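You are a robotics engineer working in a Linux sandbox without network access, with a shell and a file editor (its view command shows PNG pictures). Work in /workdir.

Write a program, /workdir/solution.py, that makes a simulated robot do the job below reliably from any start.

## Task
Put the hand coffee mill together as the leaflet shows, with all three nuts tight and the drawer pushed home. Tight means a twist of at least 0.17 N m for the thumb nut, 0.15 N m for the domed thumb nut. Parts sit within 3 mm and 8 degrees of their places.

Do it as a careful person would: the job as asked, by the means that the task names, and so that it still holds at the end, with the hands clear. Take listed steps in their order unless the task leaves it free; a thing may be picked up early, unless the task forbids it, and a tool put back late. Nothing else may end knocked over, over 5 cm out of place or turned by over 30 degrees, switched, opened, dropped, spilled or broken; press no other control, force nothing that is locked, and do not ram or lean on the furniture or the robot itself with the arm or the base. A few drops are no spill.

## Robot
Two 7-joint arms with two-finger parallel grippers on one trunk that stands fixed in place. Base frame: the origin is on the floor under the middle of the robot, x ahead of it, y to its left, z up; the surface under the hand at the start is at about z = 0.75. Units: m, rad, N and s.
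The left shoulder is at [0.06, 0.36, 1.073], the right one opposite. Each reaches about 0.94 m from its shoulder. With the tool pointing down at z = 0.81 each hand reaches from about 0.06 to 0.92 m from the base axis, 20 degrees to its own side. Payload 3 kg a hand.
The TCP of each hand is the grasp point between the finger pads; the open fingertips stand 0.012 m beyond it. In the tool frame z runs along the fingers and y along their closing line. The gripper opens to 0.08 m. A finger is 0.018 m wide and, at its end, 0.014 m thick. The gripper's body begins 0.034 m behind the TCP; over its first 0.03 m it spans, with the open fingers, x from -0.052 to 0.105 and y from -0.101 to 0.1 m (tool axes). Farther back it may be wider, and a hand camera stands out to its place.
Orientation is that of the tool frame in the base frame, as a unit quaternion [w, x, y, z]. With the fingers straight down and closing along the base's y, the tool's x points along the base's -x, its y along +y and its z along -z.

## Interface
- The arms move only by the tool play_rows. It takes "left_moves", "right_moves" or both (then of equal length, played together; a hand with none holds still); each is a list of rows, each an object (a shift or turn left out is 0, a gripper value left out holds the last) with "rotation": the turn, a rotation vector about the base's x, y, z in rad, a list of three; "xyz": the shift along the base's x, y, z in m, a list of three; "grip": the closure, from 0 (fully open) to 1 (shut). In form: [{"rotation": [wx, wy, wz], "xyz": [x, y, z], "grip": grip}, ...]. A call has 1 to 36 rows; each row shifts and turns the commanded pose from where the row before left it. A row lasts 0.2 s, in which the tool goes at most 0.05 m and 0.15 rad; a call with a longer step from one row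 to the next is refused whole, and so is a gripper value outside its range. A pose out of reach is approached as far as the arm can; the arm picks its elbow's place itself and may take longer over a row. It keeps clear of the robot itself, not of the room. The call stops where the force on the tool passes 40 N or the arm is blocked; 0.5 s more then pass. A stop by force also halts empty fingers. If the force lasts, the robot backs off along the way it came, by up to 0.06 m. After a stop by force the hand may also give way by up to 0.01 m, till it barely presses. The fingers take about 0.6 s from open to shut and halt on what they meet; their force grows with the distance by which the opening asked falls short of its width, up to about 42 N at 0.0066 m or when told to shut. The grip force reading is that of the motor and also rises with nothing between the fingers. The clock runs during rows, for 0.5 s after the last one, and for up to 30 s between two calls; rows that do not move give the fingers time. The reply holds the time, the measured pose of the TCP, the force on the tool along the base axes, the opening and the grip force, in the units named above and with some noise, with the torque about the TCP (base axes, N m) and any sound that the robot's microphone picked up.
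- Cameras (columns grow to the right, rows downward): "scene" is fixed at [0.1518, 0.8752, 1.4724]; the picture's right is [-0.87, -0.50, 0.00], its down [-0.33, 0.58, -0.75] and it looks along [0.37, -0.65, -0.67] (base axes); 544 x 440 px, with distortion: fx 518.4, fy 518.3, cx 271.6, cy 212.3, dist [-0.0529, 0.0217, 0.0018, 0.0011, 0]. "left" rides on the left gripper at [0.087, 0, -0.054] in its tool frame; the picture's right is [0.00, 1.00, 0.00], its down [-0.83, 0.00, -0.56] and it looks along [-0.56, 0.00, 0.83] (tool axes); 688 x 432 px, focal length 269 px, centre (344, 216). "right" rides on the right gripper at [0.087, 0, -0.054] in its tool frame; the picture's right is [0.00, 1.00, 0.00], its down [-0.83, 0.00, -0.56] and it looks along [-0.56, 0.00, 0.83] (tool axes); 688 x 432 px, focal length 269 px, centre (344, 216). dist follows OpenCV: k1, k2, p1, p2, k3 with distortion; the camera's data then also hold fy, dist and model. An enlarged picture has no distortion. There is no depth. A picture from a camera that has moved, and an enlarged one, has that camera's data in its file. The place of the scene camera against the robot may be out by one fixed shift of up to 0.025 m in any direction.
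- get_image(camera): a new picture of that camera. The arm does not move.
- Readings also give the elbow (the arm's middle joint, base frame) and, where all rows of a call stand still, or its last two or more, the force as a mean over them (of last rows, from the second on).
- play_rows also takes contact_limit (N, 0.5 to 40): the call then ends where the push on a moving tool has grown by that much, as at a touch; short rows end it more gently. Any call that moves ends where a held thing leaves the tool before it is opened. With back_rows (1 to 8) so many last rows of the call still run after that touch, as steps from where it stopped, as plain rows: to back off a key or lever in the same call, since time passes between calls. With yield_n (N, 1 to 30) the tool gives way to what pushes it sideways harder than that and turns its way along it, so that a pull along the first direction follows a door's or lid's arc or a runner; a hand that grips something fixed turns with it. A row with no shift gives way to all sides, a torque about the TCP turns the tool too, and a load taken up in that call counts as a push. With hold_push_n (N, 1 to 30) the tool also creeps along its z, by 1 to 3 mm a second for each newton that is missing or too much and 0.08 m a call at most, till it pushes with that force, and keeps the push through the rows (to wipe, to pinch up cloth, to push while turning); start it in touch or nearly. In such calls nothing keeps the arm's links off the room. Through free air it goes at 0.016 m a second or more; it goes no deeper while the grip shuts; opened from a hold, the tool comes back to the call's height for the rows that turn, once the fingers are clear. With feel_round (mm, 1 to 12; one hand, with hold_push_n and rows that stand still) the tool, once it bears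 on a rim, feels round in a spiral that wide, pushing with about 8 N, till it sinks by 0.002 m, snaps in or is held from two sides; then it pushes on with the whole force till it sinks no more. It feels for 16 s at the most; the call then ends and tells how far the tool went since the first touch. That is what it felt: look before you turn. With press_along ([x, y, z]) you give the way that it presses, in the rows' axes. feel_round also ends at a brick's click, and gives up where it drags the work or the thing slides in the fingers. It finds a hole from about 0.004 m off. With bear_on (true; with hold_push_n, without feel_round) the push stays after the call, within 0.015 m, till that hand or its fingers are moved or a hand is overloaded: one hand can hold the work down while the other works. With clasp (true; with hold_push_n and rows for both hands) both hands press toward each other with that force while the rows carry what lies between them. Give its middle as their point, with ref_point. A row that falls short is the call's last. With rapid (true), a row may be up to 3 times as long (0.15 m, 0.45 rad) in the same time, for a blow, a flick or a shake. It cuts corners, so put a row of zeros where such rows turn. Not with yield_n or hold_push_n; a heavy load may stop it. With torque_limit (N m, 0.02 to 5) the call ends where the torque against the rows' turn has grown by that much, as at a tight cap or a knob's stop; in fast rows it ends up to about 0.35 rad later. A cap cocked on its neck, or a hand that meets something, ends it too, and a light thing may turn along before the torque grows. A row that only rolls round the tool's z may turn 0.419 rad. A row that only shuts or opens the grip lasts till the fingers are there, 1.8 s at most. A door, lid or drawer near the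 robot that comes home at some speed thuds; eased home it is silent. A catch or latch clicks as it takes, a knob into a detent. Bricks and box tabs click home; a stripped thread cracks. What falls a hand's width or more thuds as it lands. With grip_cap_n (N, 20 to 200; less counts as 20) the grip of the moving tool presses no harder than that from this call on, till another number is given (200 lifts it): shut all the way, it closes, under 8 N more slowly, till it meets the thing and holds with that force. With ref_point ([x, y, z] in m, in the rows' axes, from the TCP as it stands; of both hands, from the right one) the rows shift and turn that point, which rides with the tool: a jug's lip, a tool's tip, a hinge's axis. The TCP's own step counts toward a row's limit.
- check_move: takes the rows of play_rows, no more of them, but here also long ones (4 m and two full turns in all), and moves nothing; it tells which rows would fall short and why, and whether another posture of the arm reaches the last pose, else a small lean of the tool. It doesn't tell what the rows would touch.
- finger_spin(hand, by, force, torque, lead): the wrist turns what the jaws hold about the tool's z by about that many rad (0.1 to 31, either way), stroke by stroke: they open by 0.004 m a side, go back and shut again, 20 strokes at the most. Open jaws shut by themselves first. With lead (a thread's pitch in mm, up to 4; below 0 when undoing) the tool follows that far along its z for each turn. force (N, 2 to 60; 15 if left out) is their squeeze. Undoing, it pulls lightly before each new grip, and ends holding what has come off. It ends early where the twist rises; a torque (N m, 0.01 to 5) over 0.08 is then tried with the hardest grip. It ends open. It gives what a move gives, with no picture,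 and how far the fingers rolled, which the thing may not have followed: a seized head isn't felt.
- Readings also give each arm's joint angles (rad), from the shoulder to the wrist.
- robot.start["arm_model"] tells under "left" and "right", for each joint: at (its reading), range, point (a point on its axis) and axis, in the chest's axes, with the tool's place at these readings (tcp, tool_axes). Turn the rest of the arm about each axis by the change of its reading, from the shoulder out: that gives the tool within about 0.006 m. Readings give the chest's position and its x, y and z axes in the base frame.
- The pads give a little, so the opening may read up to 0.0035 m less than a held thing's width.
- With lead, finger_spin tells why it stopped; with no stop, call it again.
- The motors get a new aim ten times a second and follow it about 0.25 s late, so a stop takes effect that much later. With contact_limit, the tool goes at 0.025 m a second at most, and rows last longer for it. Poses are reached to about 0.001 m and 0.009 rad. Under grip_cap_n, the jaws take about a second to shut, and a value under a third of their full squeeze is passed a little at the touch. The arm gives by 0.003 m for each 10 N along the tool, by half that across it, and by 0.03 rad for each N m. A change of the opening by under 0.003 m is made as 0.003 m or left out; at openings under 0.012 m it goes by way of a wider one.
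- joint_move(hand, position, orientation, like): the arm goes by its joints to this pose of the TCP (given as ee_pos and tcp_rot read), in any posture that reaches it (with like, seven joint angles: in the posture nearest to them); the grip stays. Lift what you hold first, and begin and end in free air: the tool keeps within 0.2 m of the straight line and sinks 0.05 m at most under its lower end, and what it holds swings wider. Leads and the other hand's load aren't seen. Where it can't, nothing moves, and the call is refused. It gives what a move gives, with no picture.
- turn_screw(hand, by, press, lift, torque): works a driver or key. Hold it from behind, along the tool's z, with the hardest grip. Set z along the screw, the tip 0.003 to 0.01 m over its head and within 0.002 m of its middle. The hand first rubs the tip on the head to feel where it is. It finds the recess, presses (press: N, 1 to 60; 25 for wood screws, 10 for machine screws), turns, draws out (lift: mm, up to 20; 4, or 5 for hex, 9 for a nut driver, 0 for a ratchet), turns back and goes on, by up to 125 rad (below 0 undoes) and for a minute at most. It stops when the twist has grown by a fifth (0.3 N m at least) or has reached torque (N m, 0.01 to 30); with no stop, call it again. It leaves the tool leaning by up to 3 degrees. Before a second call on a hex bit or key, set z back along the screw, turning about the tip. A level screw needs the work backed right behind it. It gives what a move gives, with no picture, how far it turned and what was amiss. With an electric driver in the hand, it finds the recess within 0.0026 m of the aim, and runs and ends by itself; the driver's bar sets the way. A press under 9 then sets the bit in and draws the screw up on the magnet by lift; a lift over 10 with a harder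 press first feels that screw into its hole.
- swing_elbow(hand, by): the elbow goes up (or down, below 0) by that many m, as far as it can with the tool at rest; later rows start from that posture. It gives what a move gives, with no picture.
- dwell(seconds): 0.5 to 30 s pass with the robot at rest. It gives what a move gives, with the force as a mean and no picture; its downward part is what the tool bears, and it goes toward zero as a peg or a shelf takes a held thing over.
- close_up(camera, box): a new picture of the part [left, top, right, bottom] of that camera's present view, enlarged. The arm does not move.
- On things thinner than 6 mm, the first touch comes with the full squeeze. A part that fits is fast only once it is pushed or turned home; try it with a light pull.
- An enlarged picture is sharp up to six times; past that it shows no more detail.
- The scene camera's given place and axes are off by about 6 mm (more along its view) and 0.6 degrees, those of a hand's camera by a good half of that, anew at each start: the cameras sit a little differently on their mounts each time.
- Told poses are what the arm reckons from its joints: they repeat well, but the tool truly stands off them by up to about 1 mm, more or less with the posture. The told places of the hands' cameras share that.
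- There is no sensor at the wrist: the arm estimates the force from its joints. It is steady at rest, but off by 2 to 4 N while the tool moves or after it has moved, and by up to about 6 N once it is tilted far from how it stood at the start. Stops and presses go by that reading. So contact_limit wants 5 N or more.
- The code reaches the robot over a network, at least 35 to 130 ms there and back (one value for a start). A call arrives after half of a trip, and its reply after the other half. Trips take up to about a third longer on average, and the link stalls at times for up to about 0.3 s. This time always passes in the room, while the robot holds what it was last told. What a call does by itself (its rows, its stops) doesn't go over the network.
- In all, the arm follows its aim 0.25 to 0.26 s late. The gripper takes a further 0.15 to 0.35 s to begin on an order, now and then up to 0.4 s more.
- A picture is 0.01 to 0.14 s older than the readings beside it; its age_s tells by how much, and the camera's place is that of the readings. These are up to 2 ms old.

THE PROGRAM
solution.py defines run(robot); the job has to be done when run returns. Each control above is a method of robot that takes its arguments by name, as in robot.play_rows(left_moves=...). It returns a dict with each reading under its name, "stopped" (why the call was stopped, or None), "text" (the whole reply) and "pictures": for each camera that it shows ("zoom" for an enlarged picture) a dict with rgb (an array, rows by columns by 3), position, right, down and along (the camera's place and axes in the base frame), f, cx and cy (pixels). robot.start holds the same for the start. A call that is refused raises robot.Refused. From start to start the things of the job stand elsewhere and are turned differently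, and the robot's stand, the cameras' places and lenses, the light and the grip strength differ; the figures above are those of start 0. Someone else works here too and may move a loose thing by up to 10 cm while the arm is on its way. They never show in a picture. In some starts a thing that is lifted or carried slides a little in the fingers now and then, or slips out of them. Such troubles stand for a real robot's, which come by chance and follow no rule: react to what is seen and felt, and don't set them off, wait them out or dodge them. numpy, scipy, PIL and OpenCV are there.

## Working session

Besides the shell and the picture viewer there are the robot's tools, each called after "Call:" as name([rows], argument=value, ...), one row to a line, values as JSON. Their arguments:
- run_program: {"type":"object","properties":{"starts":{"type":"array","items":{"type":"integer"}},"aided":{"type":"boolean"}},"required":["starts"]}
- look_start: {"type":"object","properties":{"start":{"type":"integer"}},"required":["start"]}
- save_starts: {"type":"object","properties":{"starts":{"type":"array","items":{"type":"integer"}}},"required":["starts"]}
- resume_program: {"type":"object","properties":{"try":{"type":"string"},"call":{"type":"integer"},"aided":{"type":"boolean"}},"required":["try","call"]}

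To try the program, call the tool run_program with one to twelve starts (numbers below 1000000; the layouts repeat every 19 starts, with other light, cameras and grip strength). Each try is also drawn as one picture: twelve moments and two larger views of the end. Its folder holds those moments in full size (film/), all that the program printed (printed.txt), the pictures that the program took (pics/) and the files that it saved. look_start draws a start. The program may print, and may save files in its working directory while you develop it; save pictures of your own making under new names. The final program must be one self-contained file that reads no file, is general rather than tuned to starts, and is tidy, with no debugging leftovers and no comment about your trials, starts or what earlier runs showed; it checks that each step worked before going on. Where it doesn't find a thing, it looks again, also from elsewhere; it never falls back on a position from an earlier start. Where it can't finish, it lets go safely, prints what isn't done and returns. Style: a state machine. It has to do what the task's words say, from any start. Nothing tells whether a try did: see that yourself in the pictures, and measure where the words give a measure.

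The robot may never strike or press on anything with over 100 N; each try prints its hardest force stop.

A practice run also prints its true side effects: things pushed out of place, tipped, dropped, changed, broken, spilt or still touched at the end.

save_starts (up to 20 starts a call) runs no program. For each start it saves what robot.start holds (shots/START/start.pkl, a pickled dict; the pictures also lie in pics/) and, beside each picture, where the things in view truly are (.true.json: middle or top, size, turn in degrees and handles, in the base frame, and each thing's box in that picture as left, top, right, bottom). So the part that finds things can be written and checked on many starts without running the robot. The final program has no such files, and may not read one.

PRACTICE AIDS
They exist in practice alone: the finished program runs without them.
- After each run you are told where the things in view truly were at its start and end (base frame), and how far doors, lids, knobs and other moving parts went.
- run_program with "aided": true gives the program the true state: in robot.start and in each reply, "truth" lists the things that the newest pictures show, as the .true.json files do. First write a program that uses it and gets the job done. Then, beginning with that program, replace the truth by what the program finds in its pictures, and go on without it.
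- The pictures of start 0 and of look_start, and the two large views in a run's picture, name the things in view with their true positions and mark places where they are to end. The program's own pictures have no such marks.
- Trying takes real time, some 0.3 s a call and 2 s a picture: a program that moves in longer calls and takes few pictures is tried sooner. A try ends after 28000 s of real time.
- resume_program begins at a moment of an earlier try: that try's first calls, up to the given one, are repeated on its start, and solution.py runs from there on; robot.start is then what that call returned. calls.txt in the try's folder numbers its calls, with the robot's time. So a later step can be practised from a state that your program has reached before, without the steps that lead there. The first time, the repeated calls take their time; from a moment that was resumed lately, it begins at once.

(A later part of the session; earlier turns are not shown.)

```bash
cd /workdir && cat dev/a_geom.py dev/c_parts.py
```

```text
import math
from collections import Counter, namedtuple
from contextlib import suppress
from dataclasses import dataclass, replace
from enum import Enum, auto
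from functools import cached_property
from itertools import islice, product

import cv2
import numpy as np
from scipy.spatial import ConvexHull, cKDTree
from scipy.spatial.transform import Rotation

MM = 1e-3
X, Y, Z = np.eye(3)
TABLE = 0.75


class Setback(Exception):
    """A step did not go as planned."""


# --------------------------------------------------------------------------- poses

def turn(vector):
    return cv2.Rodrigues(np.asarray(vector, float))[0]


def turn_between(start, end):
    """The rotation vector, in the outer axes, that takes one orientation to another."""
    return Rotation.from_matrix(end[:3, :3] @ start[:3, :3].T).as_rotvec()


def pose(position=(0, 0, 0), rotation=None, yaw=0.0):
    result = np.eye(4)
    result[:3, :3] = turn(Z * yaw) if rotation is None else rotation
    result[:3, 3] = position
    return result


def inverse(frame):
    return pose(-frame[:3, :3].T @ frame[:3, 3], frame[:3, :3].T)


def carry(frame, points):
    return np.asarray(points) @ frame[:3, :3].T + frame[:3, 3]


def nudged(frame, step):
    """The frame shifted by step[:3] and turned about its origin by step[3:], in the outer axes."""
    return pose(frame[:3, 3] + step[:3], turn(step[3:]) @ frame[:3, :3])


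def shifted(frame, shift):
    return pose(frame[:3, 3] + shift, frame[:3, :3])


def apart(one, other):
    return np.linalg.norm(one[:3, 3] - other[:3, 3])


def yaw_of(frame):
    return math.atan2(frame[1, 0], frame[0, 0])


def tilt_of(frame):
    return math.acos(np.clip(frame[2, 2], -1, 1))


def wrap(angle, period=2 * math.pi):
    return (angle + period / 2) % period - period / 2


def level(angle):
    return np.array([math.cos(angle), math.sin(angle), 0])


def unit(vector):
    return vector / np.maximum(np.linalg.norm(vector, axis=-1, keepdims=True), 1e-12)


# --------------------------------------------------------------------------- shapes

class Shape:
    """A rigid thing made of turned and box-shaped solids, with the edges that a camera sees of it.

    Measures are given in mm and kept in m.
    """

    def __init__(self, spacing=1.0):
        self.spacing = spacing * MM
        self.points, self.tangents = np.zeros((0, 3)), np.zeros((0, 3))
        self.lathes, self.boxes = [], []

    def _add(self, points, tangents):
        self.points = np.vstack([self.points, points])
        self.tangents = np.vstack([self.tangents, np.broadcast_to(tangents, points.shape)])
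        return self

    def _shares(self, length, least=2):
        count = max(least, int(length / self.spacing))
        return (np.arange(count) + 0.5) / count

    def _ring(self, radius, height):
        angle = 2 * math.pi * self._shares(2 * math.pi * radius, 12)
        out = np.stack([np.cos(angle), np.sin(angle), 0 * angle], 1)
        return out * radius + Z * height, np.cross(Z, out)

    def line(self, *corners):
        for a, b in zip(np.array(corners[:-1]) * MM, np.array(corners[1:]) * MM):
            self._add(a + np.outer(self._shares(np.linalg.norm(b - a)), b - a), unit(b - a))
        return self

    def circle(self, radius, at):
        points, tangents = self._ring(radius * MM, 0)
        return self._add(points + np.array(at) * MM, tangents)

    def box(self, xs, ys, zs, edges=True):
        self.boxes.append(np.sort([xs, ys, zs]).T * MM)
        if edges:
            for z in zs:
                self.line(*[(xs[i], ys[j], z) for i, j in ((0, 0), (0, 1), (1, 1), (1, 0), (0, 0))])
            for x in xs:
                for y in ys:
                    self.line((x, y, zs[0]), (x, y, zs[1]))
        return self

    def lathe(self, profile, at=(0, 0, 0), rotation=None, soft=()):
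        """A turned solid from its (radius, height) corners; the soft ones show only in outline."""
        frame = pose(np.array(at) * MM, rotation)
        profile = np.array(profile) * MM
        self.lathes.append((frame, profile, soft))
        for i, (radius, height) in enumerate(profile):
            closes = i == len(profile) - 1 and np.allclose(profile[0], profile[-1])
            if radius > 0 and i not in soft and not closes:
                points, tangents = self._ring(radius, height)
                self._add(carry(frame, points), tangents @ frame[:3, :3].T)
        return self

    def _outlines(self, eye):
        """Where the sight lines from the eye graze the turned solids."""
        for frame, profile, soft in self.lathes:
            e = carry(inverse(frame), eye)
            far, bearing = max(math.hypot(e[0], e[1]), 1e-9), math.atan2(e[1], e[0])
            rise, flare = np.diff(profile[:, 1]), np.diff(profile[:, 0])
            for (r, z), dr, dz in zip(profile, flare, rise):
                cosine = (r + dr / dz * (e[2] - z)) / far if abs(dz) > 0.4 * MM else 2
                for angle in (bearing + s * math.acos(cosine) for s in (-1, 1) if abs(cosine) < 1):
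                    along = level(angle) * dr + Z * dz
                    points = level(angle) * r + Z * z + np.outer(self._shares(math.hypot(dr, dz), 1), along)
                    yield carry(frame, points), np.tile(frame[:3, :3] @ unit(along), (len(points), 1))
            for i in soft:
                points, tangents = self._ring(*profile[i])
                out, sight = np.cross(tangents, Z), e - points
                before, after = (((out * rise[k] - Z * flare[k]) * sight).sum(1) for k in (i - 1, i))
                grazed = before * after < 0
                yield carry(frame, points[grazed]), tangents[grazed] @ frame[:3, :3].T

    @cached_property
    def cloud(self):
        """Points all over the surface, for keeping clear of it."""
        gap, patches = 3 * max(self.spacing, 1.6 * MM), []
        for low, high in self.boxes:
            ticks = [np.linspace(a, b, 2 + int((b - a) / gap)) for a, b in zip(low, high)]
            grid = np.stack(np.meshgrid(*ticks), -1).reshape(-1, 3)
            patches.append(grid[((grid == low) | (grid == high)).any(1)])
        for frame, profile, _ in self.lathes:
            for a, b in zip(profile[:-1], profile[1:]):
                for radius, height in np.linspace(a, b, 2 + int(np.linalg.norm(b - a) / gap))[1:]:
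                    angle = np.linspace(0, 2 * math.pi, 6 + int(2 * math.pi * radius / gap), endpoint=False)
                    ring = np.stack([radius * np.cos(angle), radius * np.sin(angle), height + 0 * angle], 1)
                    patches.append(carry(frame, ring))
        return np.vstack(patches)

    @cached_property
    def bounds(self):
        return np.array([self.cloud.min(0), self.cloud.max(0)])

    def hides(self, points, eye):
        """Which of the points this shape hides from the eye."""
        middle, radius = self.bounds.mean(0), np.linalg.norm(np.ptp(self.bounds, axis=0)) / 2
        hidden = np.linalg.norm(np.cross(unit(eye - points), middle - eye), axis=1) < radius
        if hidden.any():
            hidden[hidden] = self._blocks(points[hidden], eye)
        return hidden

    def _blocks(self, points, eye):
        skin = 0.6 * MM
        ways = unit(eye - points)
        reach = np.linalg.norm(eye - points, axis=1)
        hidden = np.zeros(len(points), bool)
        with np.errstate(divide="ignore", invalid="ignore"):
            for low, high in self.boxes:
                a, b = (low + 0.05 * MM - points) / ways, (high - 0.05 * MM - points) / ways
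                enter, leave = np.minimum(a, b).max(1), np.maximum(a, b).min(1)
                hidden |= (leave > np.maximum(enter, skin)) & (enter < reach)
            for frame, profile, _ in self.lathes:
                o, d = carry(inverse(frame), points), ways @ frame[:3, :3]
                oo, od, dd = ((u[:, :2] * v[:, :2]).sum(1) for u, v in ((o, o), (o, d), (d, d)))
                for (r0, z0), (r1, z1) in zip(profile[:-1], profile[1:]):
                    if abs(z1 - z0) < 1e-6:
                        t = (z0 - o[:, 2]) / d[:, 2]
                        r = np.sqrt(oo + 2 * t * od + t * t * dd)
                        hidden |= (t > skin) & (t < reach) & ((r - r0) * (r - r1) < 0)
                        continue
                    slope = (r1 - r0) / (z1 - z0)
                    r, dr = r0 + slope * (o[:, 2] - z0), slope * d[:, 2]
                    a, b, c = dd - dr * dr, od - r * dr, oo - r * r
                    root = np.sqrt(b * b - a * c)
                    for t in ((-b - root) / a, (-b + root) / a):
                        z = o[:, 2] + t * d[:, 2]
                        hidden |= (t > skin) & (t < reach) & ((z - z0) * (z - z1) < 0)
        return hidden

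    def edges(self, eye):
        """The edge points that are seen from the eye, with their directions."""
        found = [(self.points, self.tangents), *self._outlines(eye)]
        points, tangents = (np.vstack(column) for column in zip(*found))
        seen = ~self.hides(points, eye)
        return points[seen], tangents[seen]


# --------------------------------------------------------------------------- the mill's parts

LID = 87                    # height of the case's top, mm
SQUARE = 100.7              # height of the middle of the square on the spindle, mm
PITCH = 1 * MM              # of all three threads
STUD = 58.1                 # the studs stand this far out along both axes, mm


def cap(radius, foot, top, steps=6):
    """The corners of a rounded top."""
    angles = np.linspace(0, math.pi / 2, steps)[:-1]
    return [(radius * math.cos(a), foot + (top - foot) * math.sin(a)) for a in angles] + [(0, top)]


def case_shape():
    """The drawer's opening faces -y."""
    shape = Shape(2.0).box((-73.9, 73.9), (-73.9, 73.9), (75.4, LID)).circle(24.4, (0, 0, LID))
    shape.box((-73.5, 73.5), (-73.5, 73.5), (0, 12), edges=False)
    shape.box((-64, 64), (-64, 64), (12, 75.4), edges=False)
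    for side in (-1, 1):
        shape.line(*[(side * x, y, LID) for x, y in ((24.5, 6.3), (33.6, 6.3), (33.6, -6.3), (24.5, -6.3))])
        shape.lathe([(2.9, LID), (2.9, 103.5), (2, 105.2), (0, 105.2)], (side * STUD, side * STUD, 0), soft=(1,))
    shape.cloud = shape.cloud[np.linalg.norm(shape.cloud[:, :2], axis=1) > 24.4 * MM]
    return shape


def opening_shape():
    """The rim of the drawer's opening in the case."""
    shape = Shape(1.5).line((-41.2, -64.2, 13), (-41.2, -64.2, 51.5), (41.2, -64.2, 51.5), (41.2, -64.2, 13))
    return shape.box((-64, 64), (-64, 64), (12, 75.4), edges=False)


THREADED_TIP = [(2.85, 105.2), (2.85, 115.7), (1.9, 117.3), (0, 117.3)]


def spindle_shape():
    shape = Shape(0.7).lathe([(0, 0), (4, 0), (4, 13.2), (16.6, 13.2), (7.7, 37.2), (4.92, 37.2), (4.92, 96.2),
                              (0, 96.2)])
    shape.box((-3.25, 3.25), (-3.25, 3.25), (96.2, 105.2), edges=False)
    return shape.lathe(THREADED_TIP, soft=(1,))


def square_shape():
    """The spindle's upper end, about the middle of its square."""
    shape = Shape(0.3).box((-3.25, 3.25), (-3.25, 3.25), (-4.5, 4.5))
    shape.lathe([(4.92, -12), (4.92, -4.5), (0, -4.5)])
    return shape.lathe(THREADED_TIP, (0, 0, -SQUARE), soft=(1,))


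def ears_shape():
    """The two lugs of the ring burr."""
    return Shape(1.0).box((22.8, 32.5), (-5, 5), (16, 20)).box((-22.8, -32.5), (-5, 5), (16, 20))


def ring_shape():
    return ears_shape().lathe([(15, 0), (22.5, 0), (23.5, 1), (23.5, 30), (22.5, 31), (18.45, 31), (12.9, 18), (15, 0)],
                              soft=(6,))


def hopper_shape():
    shape = Shape(1.2).lathe([(24.4, 0), (34.1, 0), (34.1, 3.9), (27.6, 3.9), (27.6, 9.2), (41.3, 39.9), (38.05, 39.9),
                              (24.4, 8.4), (24.4, 0)], soft=(4, 7))
    shape.lathe([(5.4, 27), (11, 27), (11, 52.9), (10, 53.9), (5.4, 53.9), (5.4, 27)])
    for side in (-1, 1):
        shape.box((side * 32, side * 93), (-11, 11), (0, 3.5)).circle(4, (side * 82.2, 0, 3.5))
    return shape


def nut_shape():
    return Shape(0.6).lathe([(3.3, 0), (6.7, 0), (6.7, 8), (12.53, 8), (12.53, 17), (11.5, 18), (3.3, 18), (3.3, 0)])


def collar_shape():
    return Shape(0.7).lathe([(6.1, 0), (15, 0), (16, 1), (16, 7), (15, 8), (6.1, 8), (5.55, 4), (6.1, 0)], soft=(6,))


def crank_shape():
    """The hub lies at the origin, the knob along +x."""
    shape = Shape(0.8).lathe([(0, 0), (10.45, 0), (10.45, 9.4), (9.85, 10), (0, 10)])
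    shape.line(*[(3.7 * x, 3.7 * y, 10) for x, y in ((1, 1), (-1, 1), (-1, -1), (1, -1), (1, 1))])
    shape.box((8.5, 91.9), (-5.6, 5.6), (4, 7.8))
    knob = [(0, 0), (5, 0), (5, 4), (6, 7.8), (6, 16.5), (9.8, 17.5), (12.85, 20.5)] + cap(12.85, 31.6, 38)
    return shape.lathe(knob, (85, 0, 0), soft=range(4, 12))


def dome_shape():
    return Shape(0.6).lathe([(0, 0), (12.53, 0), (12.53, 13.2)] + cap(12.2, 13.2, 19.5, 7), soft=range(4, 9))


def drawer_shape():
    """The origin lies at the foot of the front's inner face, and the knob points along -y."""
    shape = Shape(2.0).box((-44.7, 44.7), (-7.6, 0), (0, 42)).box((-40, 40), (111.4, 116.2), (0, 36))
    shape.box((-35.2, 35.2), (0, 111.4), (0, 5))
    for side in (-1, 1):
        shape.box((side * 40, side * 35.2), (0, 111.4), (0, 36))
    knob = [(3.9, 0), (3.9, 7.5), (8.7, 10.4), (8.7, 17.7), (6.7, 19.2), (0, 19.2)]
    return shape.lathe(knob, (0, -7.6, 21), turn(X * math.pi / 2), soft=(2, 3))


def bottle_shape():
    """A square syrup bottle, which is no part of the mill."""
    return Shape(2.0).box((-24, 24), (-24, 24), (5, 105)).lathe([(14, 105), (14, 133), (10, 133)])


ROUND = 24                  # the symmetry of a part that looks alike all round
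ACROSS, ALONG = (Y, -Y), (X, -X)

# Where the fingers may close on a part: the middle between them and the closing lines (None for any line across
# its z), in its axes; the width; how far the fingertips go past the middle; whether the part can be fitted so.
Pinch = namedtuple("Pinch", "centre closings width depth fits", defaults=(True,))


def seat(x, y, z, yaw=0.0):
    return pose(np.array([x, y, z]) * MM, yaw=yaw)


@dataclass(eq=False)
class Part:
    """A part of the mill: what it looks like, how it is held and fitted, and what is known of it."""

    name: str
    shape: Shape
    symmetry: int                   # how many turns about its z look alike
    tint: tuple                     # see View.tint
    pinches: list
    entry: np.ndarray = None        # where the hand lets go of it, in the case's axes
    gates: tuple = ()               # how far before the entry the hand stops to take aim, mm
    way: tuple = (0, 0, 1)          # from the entry back along the way that it comes
    rest_of_way: float = 0          # how far it is then screwed or pushed on, mm
    reversible: bool = False
    frame: np.ndarray = None        # its pose when last seen
    known: bool = False
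    mounted: bool = False
    done: bool = False
    spoilt: tuple = ()              # tool poses at which taking it has failed

    @cached_property
    def rests(self):
        ups = [up for up in stable_ups(self.shape, self.symmetry) if not (self.reversible and up[2] < -0.9)]
        return [Rest(self.shape, up, self.symmetry) for up in ups]

    @property
    def cloud(self):
        return carry(self.frame, self.shape.cloud)

    def corners(self, margin=6 * MM):
        return carry(self.frame, list(product(*(self.shape.bounds + [[-margin], [margin]]).T)))

    def middle(self, frame=None):
        return carry(self.frame if frame is None else frame, self.shape.bounds.mean(0))


def mill_parts():
    """The parts in the order of the leaflet."""
    plate = [Pinch(48.3 * side * axis + 82 * Z, (axis, -axis), 51.3, 5) for axis in (Y, X) for side in (-1, 1)]
    walls = [Pinch((37.6 * side, y, 29), ALONG, 4.8, 7, y < 20) for y in (18, 56, 96) for side in (-1, 1)]
    nuts = [Part(f"{which} thumb nut", nut_shape(), ROUND, (0.15, -0.56), [Pinch((0, 0, 13), None, 25, 6.5)],
                 seat(side * STUD, side * STUD, 98), (11,), rest_of_way=7)
            for which, side in (("first", 1), ("second", -1))]
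    return [
        Part("case", case_shape(), 2, (0.35, -0.2), plate),
        Part("spindle", spindle_shape(), ROUND, (0.08, -0.06), [Pinch((0, 0, 82), None, 9.8, 6)],
             seat(0, 0, 54), (56, 17)),
        Part("ring burr", ring_shape(), 2, (0.04, 0.0),
             [Pinch((0, 0, 26), None, 47, 3.6), Pinch((0, 0, 14), None, 47, 5, False)], seat(0, 0, 67), (111, 24)),
        Part("hopper", hopper_shape(), 2, (0.44, -1.1),
             [Pinch((0, 0, 48.5), None, 22, 6), Pinch((0, 0, 51), None, 22, 4, False),
              Pinch((0, 0, 2), ACROSS, 68.2, 4, False)], seat(0, 0, LID, math.pi / 4), (91, 60, 21)),
        *nuts,
        Part("collar", collar_shape(), ROUND, (0.77, -0.13), [Pinch((0, 0, 4), None, 32, 2.8)],
             seat(0, 0, 141), (34,), reversible=True),
        Part("crank", crank_shape(), 1, (0.07, 0.06),
             [Pinch((24, 0, 5.9), (Y,), 11.2, 4.7), Pinch((45, 0, 5.9), ACROSS, 11.2, 4.7, False),
              Pinch((85, 0, 27), None, 25.7, 6, False), Pinch((45, 0, 5.9), (Z, -Z), 3.8, 4, False)],
             seat(0, 0, 150), (25, 12)),
        Part("domed nut", dome_shape(), ROUND, (0.03, 0.03), [Pinch((0, 0, 6.6), None, 25, 5.2)],
             seat(0, 0, 165), (11,), rest_of_way=5),
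        Part("drawer", drawer_shape(), 1, (0.33, -0.27), [*walls, Pinch((0, 113.8, 29), ACROSS, 4.8, 7, False)],
             seat(0, -111, 13.5), (78,), (0, -1, 0), 46.8),
    ]
```

```bash
cd /workdir && cat dev/f_plan.py
```

```text
# --------------------------------------------------------------------------- planning

LEANS = (0, 0.3, -0.3, 0.55, -0.5, 0.8)
HOVER = 45 * MM             # how far over a grasp the hand stops to look
RISE = 20 * MM              # how far it rises with a part that it has taken, or from one that it has let go
SKIM = 1.2 * MM             # how near the fingertips go to what a part lies on
LEAST_ROOM, AMPLE_ROOM = 3 * MM, 15 * MM
TO_TAKE, TO_LET_GO = 13 * MM, 9 * MM        # how much wider than a part the fingers open
SCREW_OPENING = 33 * MM
DRAWER_LANE = np.array([[(-48, -220, 5), (48, -64, 60)]]) * MM
STAND_OFF = 0.1             # from how far the second hand comes in to stop the crank

# A hand's hold on a part: the tool's pose in the part's axes, and the width between the fingers.
Hold = namedtuple("Hold", "arm part grip width")
# A part's way from a hold to a goal, which is its entry on the mill or else a place on the table.
Move = namedtuple("Move", "hold goal fitting")


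def lowest(shape, frame):
    return (shape.cloud @ frame[2, :3]).min() + frame[2, 3]


def grasps(part, frame, fitting):
    """The grips on a part that lies at a frame, as (cost, grip, width), the cheapest first."""
    found, floor = [], lowest(part.shape, frame) + SKIM
    for number, pinch in enumerate(part.pinches):
        if fitting and not pinch.fits:
            continue
        if pinch.closings is not None:
            closings = [frame[:3, :3] @ closing for closing in pinch.closings]
        elif abs(frame[2, 2]) > 0.95:
            closings = [frame[:3, :3] @ level(2 * math.pi * k / ROUND) for k in range(ROUND)]
        else:
            closings = [side * unit(np.cross(frame[:3, 2], Z)) for side in (-1, 1)]
        x, y, z = carry(frame, np.array(pinch.centre) * MM)
        for closing, lean, deeper in product(closings, LEANS, (0, 4)):
            tip = z - (pinch.depth + deeper) * MM
            if abs(closing[2]) < 0.3 and not (deeper and (tip < floor - 2 * MM or frame[2, 2] > 0.95)):
                tool = stance((x, y, max(tip, floor) + tip_drop(lean)), math.atan2(-closing[0], closing[1]), lean)
                found.append(((12 * abs(lean) + 0.5 * number) * MM, inverse(frame) @ tool, pinch.width * MM))
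    return sorted(found, key=lambda entry: entry[0])


def straddles(part, frame, tool, width):
    """Whether the open hand can come down over a part and close on nothing but the place meant."""
    cloud = carry(inverse(tool) @ frame, part.shape.cloud)
    return (gap_to_boxes(cloud, finger_boxes(width + 1.5 * MM), MM) > 0
            and gap_to_boxes(cloud, HULL, 4 * MM) > 2.5 * MM
            and all(gap_to_boxes(cloud - tool[2, :3] * rise, finger_boxes(min(width + TO_TAKE, SPAN)), MM) > 0.3 * MM
                    for rise in (0, 10 * MM, 25 * MM)))


def toppled(shape, rotation, axis):
    """How a shape that is let go in this orientation comes to lie, rolling about a level axis; None if in doubt."""
    angles = np.radians(np.arange(-120, 121, 2))
    ups = np.array([rotation.T @ turn(-axis * angle) @ Z for angle in angles])
    heights = -((shape.cloud - shape.cloud.mean(0)) @ ups.T).min(0)
    ends = []
    for i in (len(angles) // 2 - 2, len(angles) // 2 + 2):
        while 0 < i < len(angles) - 1 and min(heights[i - 1], heights[i + 1]) < heights[i]:
            i += 1 if heights[i + 1] < heights[i - 1] else -1
        ends.append(angles[i])
    return turn(axis * ends[0]) @ rotation if abs(ends[0] - ends[1]) < 0.05 and abs(ends[0]) < 0.7 else None


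def covered(points, cloud, margin):
    """Which points lie beside a cloud, seen from above, and not much higher than it."""
    near = cKDTree(cloud[:, :2]).query(points[:, :2], distance_upper_bound=margin)[0] < margin
    return near & (points[:, 2] < cloud[:, 2].max() + 0.06)


def longest_run(flags):
    """The start and the length of the longest run of true flags round a circle."""
    best = (0, 0)
    for start in range(len(flags)):
        length = next((k for k in range(len(flags)) if not flags[(start + k) % len(flags)]), len(flags))
        best = max(best, (length, start))
    return best[::-1]


class Bench:
    """What is known of the table top, and the ways that the arms can take over it."""

    def __init__(self, left, right):
        self.left, self.right = self.arms = left, right
        self.parts = mill_parts()
        self.case, self.spindle, self.ring, self.hopper, *self.nuts, self.collar, self.crank, self.dome, self.drawer = \
            self.parts
        self.bottles = []
        self.fixed = np.zeros((0, 3))       # everything on the table that is no part of the mill

    def bulk(self, part, frame):
        """A cloud over a part. Under the mounted crank it reaches down, as no hand can get past it to go there."""
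        cloud = carry(frame, part.shape.cloud)
        drops = (0.04, 0.08) if part is self.crank and frame[2, 3] > TABLE + 0.14 else ()
        return np.vstack([cloud, *(cloud[::3] - Z * drop for drop in drops)])

    def cloud(self, *without):
        there = (part for part in self.parts if (part.known or part.mounted) and part not in without)
        return np.vstack([self.fixed, *(self.bulk(part, part.frame) for part in there)])

    def seen(self):
        return [part for part in self.parts + self.bottles if part.known]

    def loose(self):
        return [part for part in self.parts if part.known and not part.mounted and part is not self.case]

    def raise_skyline(self, points):
        """Takes those points of a relief for fixed things that lie on no known part."""
        for part in self.seen():
            points = points[~covered(points, part.cloud, 20 * MM)]
        bottles = (carry(bottle.frame, bottle.shape.cloud * (1.2, 1.2, 1.03)) for bottle in self.bottles)
        self.fixed = np.vstack([skyline(points), *bottles])

    def note(self, part, frame):
        """Takes note of where a part lies; what was taken for a fixed thing there is that part."""
        if part is self.case:
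            self.place_case(frame)
        part.frame, part.known = frame, True
        self.fixed = self.fixed[~covered(self.fixed, part.cloud, 12 * MM)]

    def place_case(self, frame):
        for part in self.parts:
            if part.mounted:
                part.frame = frame @ inverse(self.case.frame) @ part.frame
        self.case.frame = frame

    def entries(self, part):
        """The poses, all alike, in which a part can enter the mill."""
        first, count = self.case.frame @ part.entry, part.symmetry
        if part is self.crank:
            first, count = pose(first[:3, 3], yaw=yaw_of(self.spindle.frame)), 4
        return [first @ pose(yaw=2 * math.pi * k / count) for k in range(count)]

    def way(self, part):
        return self.case.frame[:3, :3] @ part.way

    # ---- taking and placing

    @staticmethod
    def ease(arm, tools, opening, cloud):
        """A score for the room and the reach of an arm at the first of these tool poses; None if it lacks either."""
        gap = room(tools[0], opening, cloud)
        if gap < LEAST_ROOM:
            return None
        slack = 0.6
        for tool in tools:
            joints = arm.solve(tool)
            if joints is None or arm.forearm_room(joints, cloud) < AMPLE_ROOM:
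                return None
            slack = min(slack, arm.slack(joints))
        return min(gap, AMPLE_ROOM) + 10 * MM * slack

    def taking(self, hold, frame, cloud):
        tool = frame @ hold.grip
        tried = any(apart(tool, other) < 5 * MM and np.allclose(tool, other, atol=0.2) for other in hold.part.spoilt)
        if tried or not straddles(hold.part, frame, tool, hold.width):
            return None
        return self.ease(hold.arm, [tool, shifted(tool, Z * HOVER)], min(hold.width + TO_TAKE, SPAN), cloud)

    def landing(self, hold, cloud, scores):
        """The best entry for a held part, with its score; scores keeps what was worked out before."""
        back, best = self.way(hold.part) * hold.part.gates[0] * MM, (None, None)
        for entry in self.entries(hold.part):
            tool = entry @ hold.grip
            key = (hold.arm.side, *np.round(tool[:3] * [30, 30, 30, 1000]).astype(int).flat)
            if key not in scores:
                tools = [tool, shifted(tool, back), shifted(tool, back + Z * 0.03)]
                lane = all(room(shifted(tool, way), hold.width, cloud) > LEAST_ROOM for way in (back, Z * RISE))
                scores[key] = self.ease(hold.arm, tools, hold.width + TO_LET_GO, cloud) if lane else None
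            if scores[key] is not None and (best[0] is None or scores[key] > best[0]):
                best = scores[key], entry
        return best

    def direct(self, arm, part, frame, scores, any_will_do=False):
        """The best move that takes a part from a frame straight onto the mill, if there is one."""
        cloud, best = self.cloud(part), (-math.inf, None)
        for cost, grip, width in grasps(part, frame, True):
            if 2 * (AMPLE_ROOM + 6 * MM) - cost <= best[0] or (any_will_do and best[1]):
                break
            hold = Hold(arm, part, grip, width)
            there, entry = self.landing(hold, cloud, scores)
            here = None if there is None else self.taking(hold, frame, cloud)
            if here is not None:
                swing = abs(wrap(heading_of(entry @ grip) - heading_of(frame @ grip)))
                best = max(best, (here + there - cost - 0.3 * MM * swing, Move(hold, entry, True)), key=lambda e: e[0])
        return best[1]

    def free_spots(self, near, cloud):
        """A few places on the table, well apart, with much room about them and not far from a point."""
        grid = np.array(list(product(np.arange(0.38, 0.72, 0.02), np.arange(-0.1, 0.66, 0.02))))
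        gaps = cKDTree(cloud[:, :2]).query(grid)[0]
        spots = []
        for i in np.argsort(0.12 * np.linalg.norm(grid - near[:2], axis=1) - np.minimum(gaps, 0.16)):
            if len(spots) < 4 and all(np.linalg.norm(grid[i] - spot) > 0.09 for spot in spots):
                spots.append(grid[i])
        return spots

    @staticmethod
    def lay_down(hold):
        """The lean at which a held part is best put on the table, and how it then comes to lie at heading 0."""
        shape, up, best = hold.part.shape, hold.grip[2, :3], (math.inf, None, None)
        for lean in (math.atan2(up[0], -up[2]), *np.arange(-0.45, 0.96, 0.07)):
            tool = stance((0, 0, 0), 0, lean)
            frame = tool @ inverse(hold.grip)
            floor = lowest(shape, frame)
            clear = carry(tool, HULL_CORNERS)[:, 2].min() - floor > 4 * MM and -tip_drop(lean) - floor > -1.5 * MM
            lying = toppled(shape, frame[:3, :3], Y) if clear and abs(lean) < 1.1 else None
            if lying is not None:
                tilt = math.acos(np.clip(abs(lying[2, 2]) if hold.part.reversible else lying[2, 2], -1, 1))
                cost = tilt + 0.4 * np.linalg.norm(turn_between(frame, lying))
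                best = min(best, (cost, lean, lying), key=lambda entry: entry[0])
        return best

    def set_downs(self, hold, spots, cloud, heading):
        """Places on the table for a held part, as (its pose when let go, its pose at rest)."""
        _, lean, lying = self.lay_down(hold)
        shape = hold.part.shape
        for spot, swing in product(spots if lean is not None else (), sorted(np.arange(-6, 6) * math.pi / 6, key=abs)):
            poses = []
            for frame in (stance((0, 0, 0), 0, lean) @ inverse(hold.grip), pose(rotation=lying)):
                frame = pose(yaw=heading + swing) @ frame
                poses.append(shifted(frame, [*spot - hold.part.middle(frame)[:2], TABLE - lowest(shape, frame)]))
            tool = poses[0] @ hold.grip
            if (gap_to_boxes(carry(inverse(poses[0]), cloud), shape.bounds[None]) > AMPLE_ROOM
                    and self.ease(hold.arm, [tool, shifted(tool, Z * HOVER)], hold.width + TO_LET_GO, cloud)):
                yield poses

    def staged(self, arm, part, frame, scores):
        """A move that puts a part on the table more upright, or else where it can be taken straight to the mill."""
        cloud, options = self.cloud(part), []
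        for cost, grip, width in grasps(part, frame, False):
            hold = Hold(arm, part, grip, width)
            ease = self.taking(hold, frame, cloud)
            if ease is not None:
                options.append((cost - ease + 0.05 * self.lay_down(hold)[0], hold))
        spots = self.free_spots(part.middle(frame), cloud)
        for _, hold in sorted(options, key=lambda entry: entry[0])[:6]:
            for goal, lying in islice(self.set_downs(hold, spots, cloud, heading_of(frame @ hold.grip)), 16):
                if (tilt_of(lying) < tilt_of(frame) - 0.5
                        or any(self.direct(other, part, lying, scores, True) for other in self.arms)):
                    return Move(hold, goal, False)
        return None

    def aside(self, arm, part):
        """A move that takes a loose part to a free place."""
        cloud = self.cloud(part)
        spots = self.free_spots(part.middle(), self.cloud())
        for _, grip, width in grasps(part, part.frame, False):
            hold = Hold(arm, part, grip, width)
            if self.taking(hold, part.frame, cloud):
                for goal, _ in self.set_downs(hold, spots, cloud, heading_of(part.frame @ grip)):
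                    return Move(hold, goal, False)
        return None

    def built(self, part):
        """A cloud over the fixed things and over the mill as it will stand when a part's turn comes."""
        frame, earlier = self.case.frame, self.parts[1:self.parts.index(part)]
        near = self.fixed[np.linalg.norm(self.fixed - frame[:3, 3], axis=1) < 0.7]
        places = [(one, frame @ one.entry) for one in earlier]
        if part is self.dome:
            places += [(self.crank, frame @ self.crank.entry @ pose(yaw=k * math.pi / 4)) for k in range(1, 8)]
        return np.vstack([near, self.case.cloud, *(self.bulk(*place) for place in places)])

    def barred(self, part):
        """Whether the growing mill will keep both hands from a part where it lies."""
        def free(cloud):
            return any(self.taking(Hold(arm, part, grip, width), part.frame, cloud) for arm in self.arms
                       for _, grip, width in grasps(part, part.frame, False))

        return apart(part.frame, self.case.frame) < 0.3 and not free(self.built(part)) and free(self.fixed)

    def moves(self, part):
        """Moves that bring a part nearer to its place, the better kinds first; None for a kind that has none."""
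        loose, scores = [other for other in self.loose() if other is not part], {}
        if part in (self.spindle, self.hopper):
            for other, arm in product(filter(self.barred, loose), self.arms):
                yield self.aside(arm, other)
        for kind, arm in product((self.direct, self.staged), self.arms):
            yield kind(arm, part, part.frame, scores)
        for other in sorted(loose, key=lambda other: np.linalg.norm(other.middle() - part.middle())):
            if min(np.linalg.norm(other.middle() - one.middle()) for one in (part, self.case)) < 0.2:
                yield self.aside(self.left, other)

    # ---- screwing and pushing

    @staticmethod
    def screw_tool(part, position, heading):
        pinch = part.pinches[0]
        return stance(position + Z * ((pinch.centre[2] - pinch.depth) * MM + tip_drop(0)), heading)

    def window(self, part, cloud, need=6 * MM):
        """The heading at which a stroke on a nut begins, and how far it can go from there."""
        home = carry(self.case.frame @ part.entry, -Z * part.rest_of_way * MM)
        step, flags = 2 * math.pi / 42, []
        for k in range(42):
            tool = self.screw_tool(part, home, -k * step)
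            joints = self.left.solve(tool) if room(tool, SCREW_OPENING, cloud) > need else None
            flags.append(joints is not None and self.left.forearm_room(joints, cloud) > 0.7 * need)
        start, length = longest_run(flags)
        sweep = min((length - 1) * step, 1.8)
        return -(start + (length - 1) / 2) * step + sweep / 2, sweep

    def brake(self, cloud, avoid=None):
        """A pose in which the right hand's shut fingers stand in the way of the crank's knob, and the domed nut's
        window beside that hand."""
        centre = carry(self.case.frame, Z * 0.168)
        towards = self.right.bearing(centre) + math.pi
        for aside, lean in product((0, 0.3, -0.3, 0.6, -0.6, 0.9, -0.9, 1.2), (-1.0, -1.2, -0.8)):
            side = towards + aside
            tool = stance(centre + 0.085 * level(side) + Z * tip_drop(lean), side + math.pi, lean)
            clear = avoid is None or abs(wrap(side - avoid)) > 0.5
            if clear and self.ease(self.right, [tool, tool @ pose(-Z * STAND_OFF)], 0, cloud):
                other = self.right.cloud(tool, self.right.solve(tool), 0)
                other = other[other[:, 2] > centre[2] + 0.02]
                start, sweep = self.window(self.dome, np.vstack([cloud, other]), 22 * MM)
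                if sweep > 0.85:
                    return tool, side, start, sweep
        return None

    def pusher(self, cloud):
        """An arm, and the pose in which its shut fingers touch the knob of the drawer when that is home."""
        knob = self.case.frame @ self.drawer.entry @ seat(0, self.drawer.rest_of_way - 26.8, 19.5)
        back = self.way(self.drawer) * (self.drawer.rest_of_way + 12) * MM
        for arm, lean in product((self.left, self.right), (-0.45, 0.85)):
            tool = stance((0, 0, 0), -math.copysign(math.pi / 2, lean), lean)
            tool = knob @ shifted(tool, -carry(tool, (math.copysign(9.3, lean) * MM, 0, 12 * MM)))
            tools = [tool, shifted(tool, back), shifted(tool, back + Z * HOVER)]
            if self.ease(arm, tools, 0, cloud) and room(tools[1], 0, cloud) > LEAST_ROOM:
                return arm, tool
        return None

    # ---- the case's place

    def can_land(self, part):
        """Whether some hold on the upright part would bring it onto the mill when its turn comes."""
        cloud, upright, scores = self.built(part), pose(Z * TABLE), {}
        return any(self.landing(Hold(arm, part, grip, width), cloud, scores)[0] for arm in self.arms
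                   for _, grip, width in grasps(part, upright, True) if straddles(part, upright, upright @ grip, width))

    def workable(self, frame):
        """Whether every later step has room and is within reach with the case at this frame."""
        if gap_to_boxes(carry(inverse(frame), self.fixed), DRAWER_LANE) < 8 * MM:
            return False
        before, self.case.frame = self.case.frame, frame
        answer = (all(self.window(nut, self.built(nut))[1] > 0.85 for nut in self.nuts)
                  and self.pusher(self.built(self.drawer)) and self.brake(self.built(self.crank))
                  and all(self.can_land(part) for part in (self.drawer, self.ring, self.hopper))
                  and not any(self.barred(part) for part in self.loose()))
        self.case.frame = before
        return bool(answer)

    def relocation(self):
        """The least move that brings the bare case to a workable place."""
        case, cloud = self.case, self.cloud(self.case)
        holds = [Hold(self.left, case, grip, width) for _, grip, width in grasps(case, case.frame, False)]
        holds = list(islice((hold for hold in holds if self.taking(hold, case.frame, cloud)), 8))
        others, outline = cKDTree(cloud[:, :2]), case.shape.cloud[case.shape.cloud[:, 2] == 0][::3]
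        steps = np.arange(-0.33, 0.34, 0.03)
        options = product(steps, steps, np.radians(np.arange(-180, 180, 15)))
        for dx, dy, swing in sorted(options, key=lambda option: math.hypot(*option[:2]) + 0.06 * abs(option[2])):
            goal = pose(case.frame[:3, 3] + (dx, dy, 0), yaw=yaw_of(case.frame) + swing)
            if (goal[0, 3] < 0.38 or not 0 < goal[1, 3] < 0.5
                    or others.query(carry(goal, outline)[:, :2], distance_upper_bound=0.03)[0].min() < 0.022):
                continue
            if self.workable(goal) and all(self.workable(shifted(goal, 0.008 * way)) for way in (X, Y, -Y)):
                for hold in holds:
                    tool = goal @ hold.grip
                    if self.ease(self.left, [tool, shifted(tool, Z * HOVER)], hold.width + TO_LET_GO, cloud):
                        return Move(hold, goal, False)
        return None

    # ---- ways through the air

    def viewpoints(self, arm, target, radius, heading, leans):
        """Tool poses near a heading whose camera has the ball of this radius round a target in plain sight."""
        cloud = self.cloud()
        around = cloud[np.linalg.norm(cloud - target, axis=1) > radius + 0.02]
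        for aside, lean in product(sorted(np.arange(-8, 8) * math.pi / 8, key=abs), leans):
            tool = stance((0, 0, 0), heading + aside, lean)
            tool = shifted(tool, target - carry(tool @ CAMERA, Z * (0.15 + 1.2 * radius)))
            if (gap_to_rod(around, target, (tool @ CAMERA)[:3, 3], 0.01) > 0
                    and room(tool, SPAN, cloud, 1) > 22 * MM and self.ease(arm, [tool], SPAN, cloud)):
                yield tool

    @staticmethod
    def path(start, goal, swing, opening, cloud, hold):
        """Poses that lead a hand over everything to a goal; a load is kept low."""
        def clear(tool):
            if room(tool, opening, cloud, 1) < (AMPLE_ROOM if hold else 22 * MM):
                return False
            if hold is None:
                return tool[2, 3] > TABLE + 0.035
            frame, shape = tool @ inverse(hold.grip), hold.part.shape
            return (lowest(shape, frame) > TABLE + 12 * MM
                    and gap_to_boxes(carry(inverse(frame), cloud), shape.bounds[None]) > 12 * MM)

        poses = [start, *between(start, goal, swing, 0.03)]
        heights = [min(start[2, 3], goal[2, 3]) if hold else tool[2, 3] for tool in poses]
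        for i, tool in enumerate(poses):
            while heights[i] < TABLE + 0.5 and not clear(shifted(tool, Z * (heights[i] - tool[2, 3]))):
                heights[i] += 0.008
        heights = np.array([max(heights[max(i - 1, 0):i + 2]) for i in range(len(poses))])
        heights[[0, -1]] = np.maximum(heights[[0, -1]], (start[2, 3], goal[2, 3]))
        heights = np.minimum(np.maximum.accumulate(heights), np.maximum.accumulate(heights[::-1])[::-1])
        way = [start]
        for tool in (*(shifted(tool, Z * (z - tool[2, 3])) for tool, z in zip(poses, heights)), goal):
            if not np.allclose(tool, way[-1], atol=1e-5):
                way += between(way[-1], tool, stride=0.045 if len(way) > 1 else 0.02)
        return way[1:]

    def route(self, arm, goal, opening, cloud, hold):
        """A path that the arm can follow in a good posture, turning either way round; None if there is none."""
        short = wrap(heading_of(goal) - heading_of(arm.tool))
        for swing in (short, short - math.copysign(2 * math.pi, short)):
            if arm.track(between(arm.tool, goal, swing)):
                way = self.path(arm.tool, goal, swing, opening, cloud, hold)
                track = arm.track(way)
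                if (track and arm.droop(track[-1]) < 0.7 and abs(track[-1][2]) < 1.1
                        and all(arm.forearm_room(joints, cloud) > 0 for joints in track[::2])):
                    return way
        return None
```

```bash
cd /workdir && cat dev/d_arm.py
```

```text
# --------------------------------------------------------------------------- the arms

DOWN = np.diag([-1.0, 1.0, -1.0])
CAMERA = pose((0.0866, 0, -0.0539), turn(-Y * 0.5975) @ turn(Z * math.pi / 2))
SPAN = 0.08                 # the widest opening
TOUCH = 8                   # the push, in N, at which a guarded move stops

# The hand as boxes (lowest corner, highest corner) in the tool's axes, and the wrist behind it as a rod.
BODY = np.array([[(-22, -101, -60), (22, 101, -34)], [(-32, -104, -125), (32, 104, -60)],
                 [(-52, -25, -90), (-22, 25, -45)]]) * MM
CAMERA_BOXES = np.array([[(70, -16, -72), (106, 16, -35)], [(22, -8, -100), (70, 8, -62)]]) * MM
HULL = np.vstack([BODY, CAMERA_BOXES])
HULL_CORNERS = np.vstack([list(product(*box.T)) for box in HULL])
FINGER = np.array([[(-9.3, 0, -6.6), (9.3, 14.5, 12)], [(-10.5, 7, -16), (10.5, 21, -6.6)],
                   [(-10.8, 12, -34), (10.8, 28, -16)]]) * MM
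WRIST = (-0.15 * Z, -0.23 * Z, 0.052)


class Dropped(Setback):
    """What the hand held has left it."""


def stance(position, heading, lean=0.0):
    """A tool pose with a level closing line. With heading 0 the camera is on the robot's side of the hand;
    a lean above 0 raises the camera."""
    return pose(position, turn(Z * heading) @ turn(Y * lean) @ DOWN)


def heading_of(tool):
    return math.atan2(-tool[0, 1], tool[1, 1])


def tip_drop(lean):
    """How far the lowest corner of a finger lies under the TCP."""
    return (12 * math.cos(lean) + 8 * abs(math.sin(lean))) * MM


def finger_boxes(opening):
    finger = FINGER + Y * opening / 2
    return np.vstack([finger, np.sort(finger * (1, -1, 1), axis=1)])


def boxes_shape(boxes):
    shape = Shape(3.0)
    for box in boxes:
        shape.box(*box.T / MM, edges=False)
    return shape


def gap_to_boxes(points, boxes, enough=0.03):
    """The least distance from any of the points to any of the boxes, up to enough; below 0 inside one."""
    points = points[((points > boxes[:, 0].min(0) - enough) & (points < boxes[:, 1].max(0) + enough)).all(1)]
    for low, high in boxes:
        out = np.maximum(low - points, points - high)
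        inmost = np.maximum(np.maximum(out[:, 0], out[:, 1]), out[:, 2])
        near = inmost < enough
        gaps = np.linalg.norm(np.maximum(out[near], 0), axis=1) + np.minimum(inmost[near], 0)
        enough = gaps.min(initial=enough)
    return enough


def gap_to_rod(points, a, b, radius):
    share = np.clip((points - a) @ (b - a) / ((b - a) @ (b - a)), 0, 1)
    return np.linalg.norm(points - a - np.outer(share, b - a), axis=1).min(initial=1.0) - radius


def room(tool, opening, cloud, finger_weight=3):
    """How near the hand comes to the table and to a cloud; a gap at the fingers counts for more."""
    cloud = cloud[cloud[:, 2] > min(tool[2, 3], carry(tool, HULL_CORNERS)[:, 2].min()) - 0.045]
    cloud = carry(inverse(tool), cloud[((cloud - carry(tool, -0.1 * Z)) ** 2).sum(1) < 0.22 ** 2])
    return min(finger_weight * gap_to_boxes(cloud, finger_boxes(opening)), gap_to_boxes(cloud, HULL),
               gap_to_rod(cloud, *WRIST), carry(tool, HULL_CORNERS)[:, 2].min() - TABLE)


def between(start, end, swing=None, stride=0.04):
    """Poses along a straight way, the last of them its end; swing is the change of heading."""
    if swing is None:
        swing = wrap(heading_of(end) - heading_of(start))
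    shift, rest = end[:3, 3] - start[:3, 3], turn_between(start, turn(-Z * swing) @ end[:3, :3])
    count = math.ceil(max(np.linalg.norm(shift) / stride, (abs(swing) + np.linalg.norm(rest)) / 0.135, 1))
    return [pose(start[:3, 3] + s * shift, turn(Z * s * swing) @ turn(s * rest) @ start[:3, :3])
            for s in np.arange(1, count + 1) / count]


class Arm:
    """One arm: its readings, its joints' geometry, its camera, and the calls that move it."""

    def __init__(self, robot, side):
        self.robot, self.side = robot, side
        self.reading = robot.start
        model = robot.start["arm_model"][side]
        chest = pose(robot.start["chest position"], np.array(robot.start["chest axes"]).T)
        self.rest, self.limits = np.array(model["at"]), np.array(model["range"])
        self.pivots, self.axes = carry(chest, model["point"]), unit(np.array(model["axis"]) @ chest[:3, :3].T)
        self.handed = np.sign(self.axes[0, 2])      # the two arms are mirror images
        self.tool_at_rest = self.tool
        self.mount = np.eye(4)          # the camera's true pose in the axes of its told pose
        self.calibrated = False
        self.white = self.view(robot.start["pictures"][side]).white

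    # ---- readings

    def read(self, name):
        return np.array(self.reading[f"{self.side}_{name}"])

    @property
    def tool(self):
        w, x, y, z = self.read("tcp_rot")
        return pose(self.read("ee_pos"), Rotation.from_quat([x, y, z, w]).as_matrix())

    @property
    def joints(self):
        return self.read("joint angles")

    @property
    def opening(self):
        return float(self.read("opening"))

    # ---- geometry

    def links(self, joints):
        """The tool's pose, and each joint's place and axis, at these angles."""
        rotation, shift, pivots, axes = np.eye(3), np.zeros(3), [], []
        for pivot, axis, angle in zip(self.pivots, self.axes, joints - self.rest):
            pivots.append(rotation @ pivot + shift)
            axes.append(rotation @ axis)
            rotation = rotation @ turn(axis * angle)
            shift = pivots[-1] - rotation @ pivot
        return pose(shift, rotation) @ self.tool_at_rest, np.array(pivots), np.array(axes)

    def bearing(self, position):
        x, y, _ = position - self.pivots[0]
        return math.atan2(y, x)

    def slack(self, joints):
        """How far the joints are from their limits, and the elbow from being straight."""
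        return min((joints - self.limits[:, 0]).min(), (self.limits[:, 1] - joints).min(), joints[3] - 0.5)

    def droop(self, joints):
        """By what angle the elbow has swung from its highest place round the line from shoulder to wrist."""
        shoulder, elbow, wrist = self.links(joints)[1][[0, 3, 4]]
        return math.acos(np.clip(unit(np.cross(wrist - shoulder, Z)) @ unit(np.cross(wrist - shoulder, elbow - shoulder)), -1, 1))

    def _approach(self, target, joints, upright=0.0):
        """The joint angles one least step nearer to a tool pose, and how far off the tool was before it."""
        tool, pivots, axes = self.links(joints)
        error = np.r_[target[:3, 3] - tool[:3, 3], 0.3 * turn_between(tool, target)]
        jacobian = np.vstack([np.cross(axes, tool[:3, 3] - pivots).T, 0.3 * axes.T])
        wish = -upright * joints * (np.arange(7) == 2)
        step = wish + jacobian.T @ np.linalg.solve(jacobian @ jacobian.T + 1e-5 * np.eye(6), error - jacobian @ wish)
        return joints + step / max(1, np.abs(step).max() / 0.5), np.linalg.norm(error)

    def solve(self, target):
        """Joint angles for a tool pose, elbow up and well inside the limits; None if there are none."""
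        wrist = carry(target, -0.207 * Z)
        if np.linalg.norm(wrist - self.pivots[0]) > 0.81:
            return None
        bearing, middle = self.bearing(wrist), self.limits[6].mean()
        joints = np.array([self.handed * bearing, 0.2, 0, 2.0, 0, 1.0, self.handed * (bearing - heading_of(target))])
        for count in range(16):
            joints, error = self._approach(target, joints, 0.5)
            if count > 2 and error < 0.5 * MM:
                joints[6] = middle + wrap(joints[6] - middle)
                return joints if self.slack(joints) > 0.2 and abs(joints[4]) < 1.7 else None
        return None

    def track(self, poses):
        """The joint angles that the arm will take along these poses; None if it cannot follow them freely."""
        joints = self.joints
        track = [joints]
        least = min(0.06, self.slack(joints) - 0.02)
        for target in poses:
            for _ in range(7):
                joints, error = self._approach(target, joints)
                if error < 2 * MM:
                    break
            if error > 2 * MM or self.slack(joints) < least:
                return None
            track.append(joints)
        return track

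    def forearm(self, joints):
        """The forearm as rods (one end, other end, radius); it meets the wrist from one side."""
        _, pivots, axes = self.links(joints)
        wrist, back, side = pivots[4], -self.handed * axes[4], self.handed * axes[5]
        return [(wrist, wrist + 0.08 * side, 0.052), (wrist + 0.085 * side, wrist + 0.06 * side + 0.2 * back, 0.042),
                (wrist + 0.23 * back, pivots[3], 0.066)]

    def forearm_room(self, joints, cloud):
        cloud = cloud[cloud[:, 2] > TABLE + 0.04][::3]
        return min(min(gap_to_rod(cloud, a, b, radius), min(a[2], b[2]) - radius - TABLE - 0.04)
                   for a, b, radius in self.forearm(joints))

    def cloud(self, tool, joints, opening):
        """Points over the hand, the wrist and the forearm."""
        ball = unit(np.array([way for way in product((-2, -1, 0, 1, 2), repeat=3) if max(np.abs(way)) == 2]))
        rods = [(carry(tool, WRIST[0]), carry(tool, WRIST[1]), WRIST[2]), *self.forearm(joints)]
        balls = [centre + radius * ball for a, b, radius in rods for centre in np.linspace(a, b, 5)]
        return np.vstack([carry(tool, boxes_shape([*finger_boxes(opening), *HULL]).cloud), *balls])

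    # ---- calls

    def call(self, name, **arguments):
        try:
            reply = getattr(self.robot, name)(**arguments)
        except self.robot.Refused as refusal:
            raise Setback(f"{name} was refused: {refusal}")
        if f"{self.side}_ee_pos" in reply:
            self.reading = reply
        if "left the tool" in (reply.get("stopped") or ""):
            raise Dropped("the part slipped out of the fingers")
        return reply

    def play(self, rows, guard=None):
        """Plays rows. With a guard (N) a touch ends them quietly; otherwise any stop is a setback."""
        options = {"contact_limit": guard} if guard else {}
        for first in range(0, len(rows), 36):
            stopped = self.call("play_rows", **{f"{self.side}_moves": rows[first:first + 36]}, **options)["stopped"]
            if stopped and guard:
                return
            if stopped:
                raise Setback(f"the {self.side} arm was stopped: {stopped}")

    def follow(self, poses, opening=None, guard=None):
        poses = [self.tool, *poses]
        rows = [{"xyz": (b[:3, 3] - a[:3, 3]).tolist(), "rotation": turn_between(a, b).tolist()}
                for a, b in zip(poses[:-1], poses[1:])]
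        if opening is not None:
            rows = rows or [{}]
            rows[len(rows) // 3].update(self.grip_row(opening))
        self.play(rows, guard)

    def go(self, target):
        self.follow(between(self.tool, target, stride=0.02))

    def shift(self, shift):
        self.go(shifted(self.tool, shift))

    def settle(self, target):
        """Goes to a pose nearby and takes up what the arm falls short of it."""
        for _ in range(3):
            if apart(self.tool, target) > 0.25 * MM or np.linalg.norm(turn_between(self.tool, target)) > 0.005:
                self.go(target)

    def feel(self, target, guard=TOUCH):
        """Goes slowly to a pose, or till it touches something; returns how far it fell short."""
        way = unit(target[:3, 3] - self.tool[:3, 3])
        self.follow(between(self.tool, target, stride=5 * MM), guard=guard)
        return (target[:3, 3] - self.tool[:3, 3]) @ way

    def swing_to(self, target, joints):
        x, y, z, w = Rotation.from_matrix(target[:3, :3]).as_quat().tolist()
        self.call("joint_move", hand=self.side, position=target[:3, 3].tolist(), orientation=[w, x, y, z],
                  like=joints.tolist())

    def raise_elbow(self):
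        if self.droop(self.joints) > 0.35:
            self.call("swing_elbow", hand=self.side, by=0.3)

    def stroke_rows(self, sweep, width, opening):
        """Rows that grip a knurled head as hard as the fingers can, turn it clockwise, let go and turn back."""
        count = math.ceil(sweep / 0.38)
        there, back = ([{"rotation": [0, 0, way * sweep / count]}] * count for way in (-1, 1))
        return [self.grip_row(width - 7 * MM), *there, self.grip_row(opening), *back]

    def withstands(self, torque):
        """Whether the knurled head between the fingers takes this twist without turning on."""
        reply = self.call("finger_spin", hand=self.side, by=0.7, force=60, torque=torque, lead=PITCH / MM)
        if reply["stopped"] and "torque asked" not in reply["stopped"]:
            raise Setback(f"the stroke was stopped: {reply['stopped']}")
        return bool(reply["stopped"]) and abs(reply["fingers rolled"]) < 0.3

    @staticmethod
    def grip_row(opening):
        return {"grip": float(np.clip(1 - opening / SPAN, 0, 1))}

    def grip(self, opening):
        self.play([self.grip_row(opening)])

    def look(self, points=None):
        """A picture of the hand's camera, enlarged round the points if there are any."""
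        if points is None:
            picture = self.call("get_image", camera=self.side)["pictures"][self.side]
        else:
            lens = self.robot.start["pictures"][self.side]
            size = np.array(lens["rgb"].shape[1::-1])
            seen = carry(inverse(self.tool @ CAMERA @ self.mount), points)
            pixels = [lens["cx"], lens["cy"]] + lens["f"] * seen[:, :2] / np.maximum(seen[:, 2:], 0.01)
            pixels = np.clip(pixels, 0, size)
            half = size / 2 * np.clip((np.ptp(pixels, axis=0) / size).max(), 1 / 6, 0.99)
            middle = np.clip((pixels.min(0) + pixels.max(0)) / 2, half, size - half)
            box = [int(round(edge)) for edge in (*(middle - half), *(middle + half))]
            picture = self.call("close_up", camera=self.side, box=box)["pictures"]["zoom"]
        return self.view(picture)

    def view(self, picture):
        view = View(picture, self.mount)
        view.screens = [(boxes_shape([*finger_boxes(self.opening), BODY[0]]), self.tool)]
        return view
```

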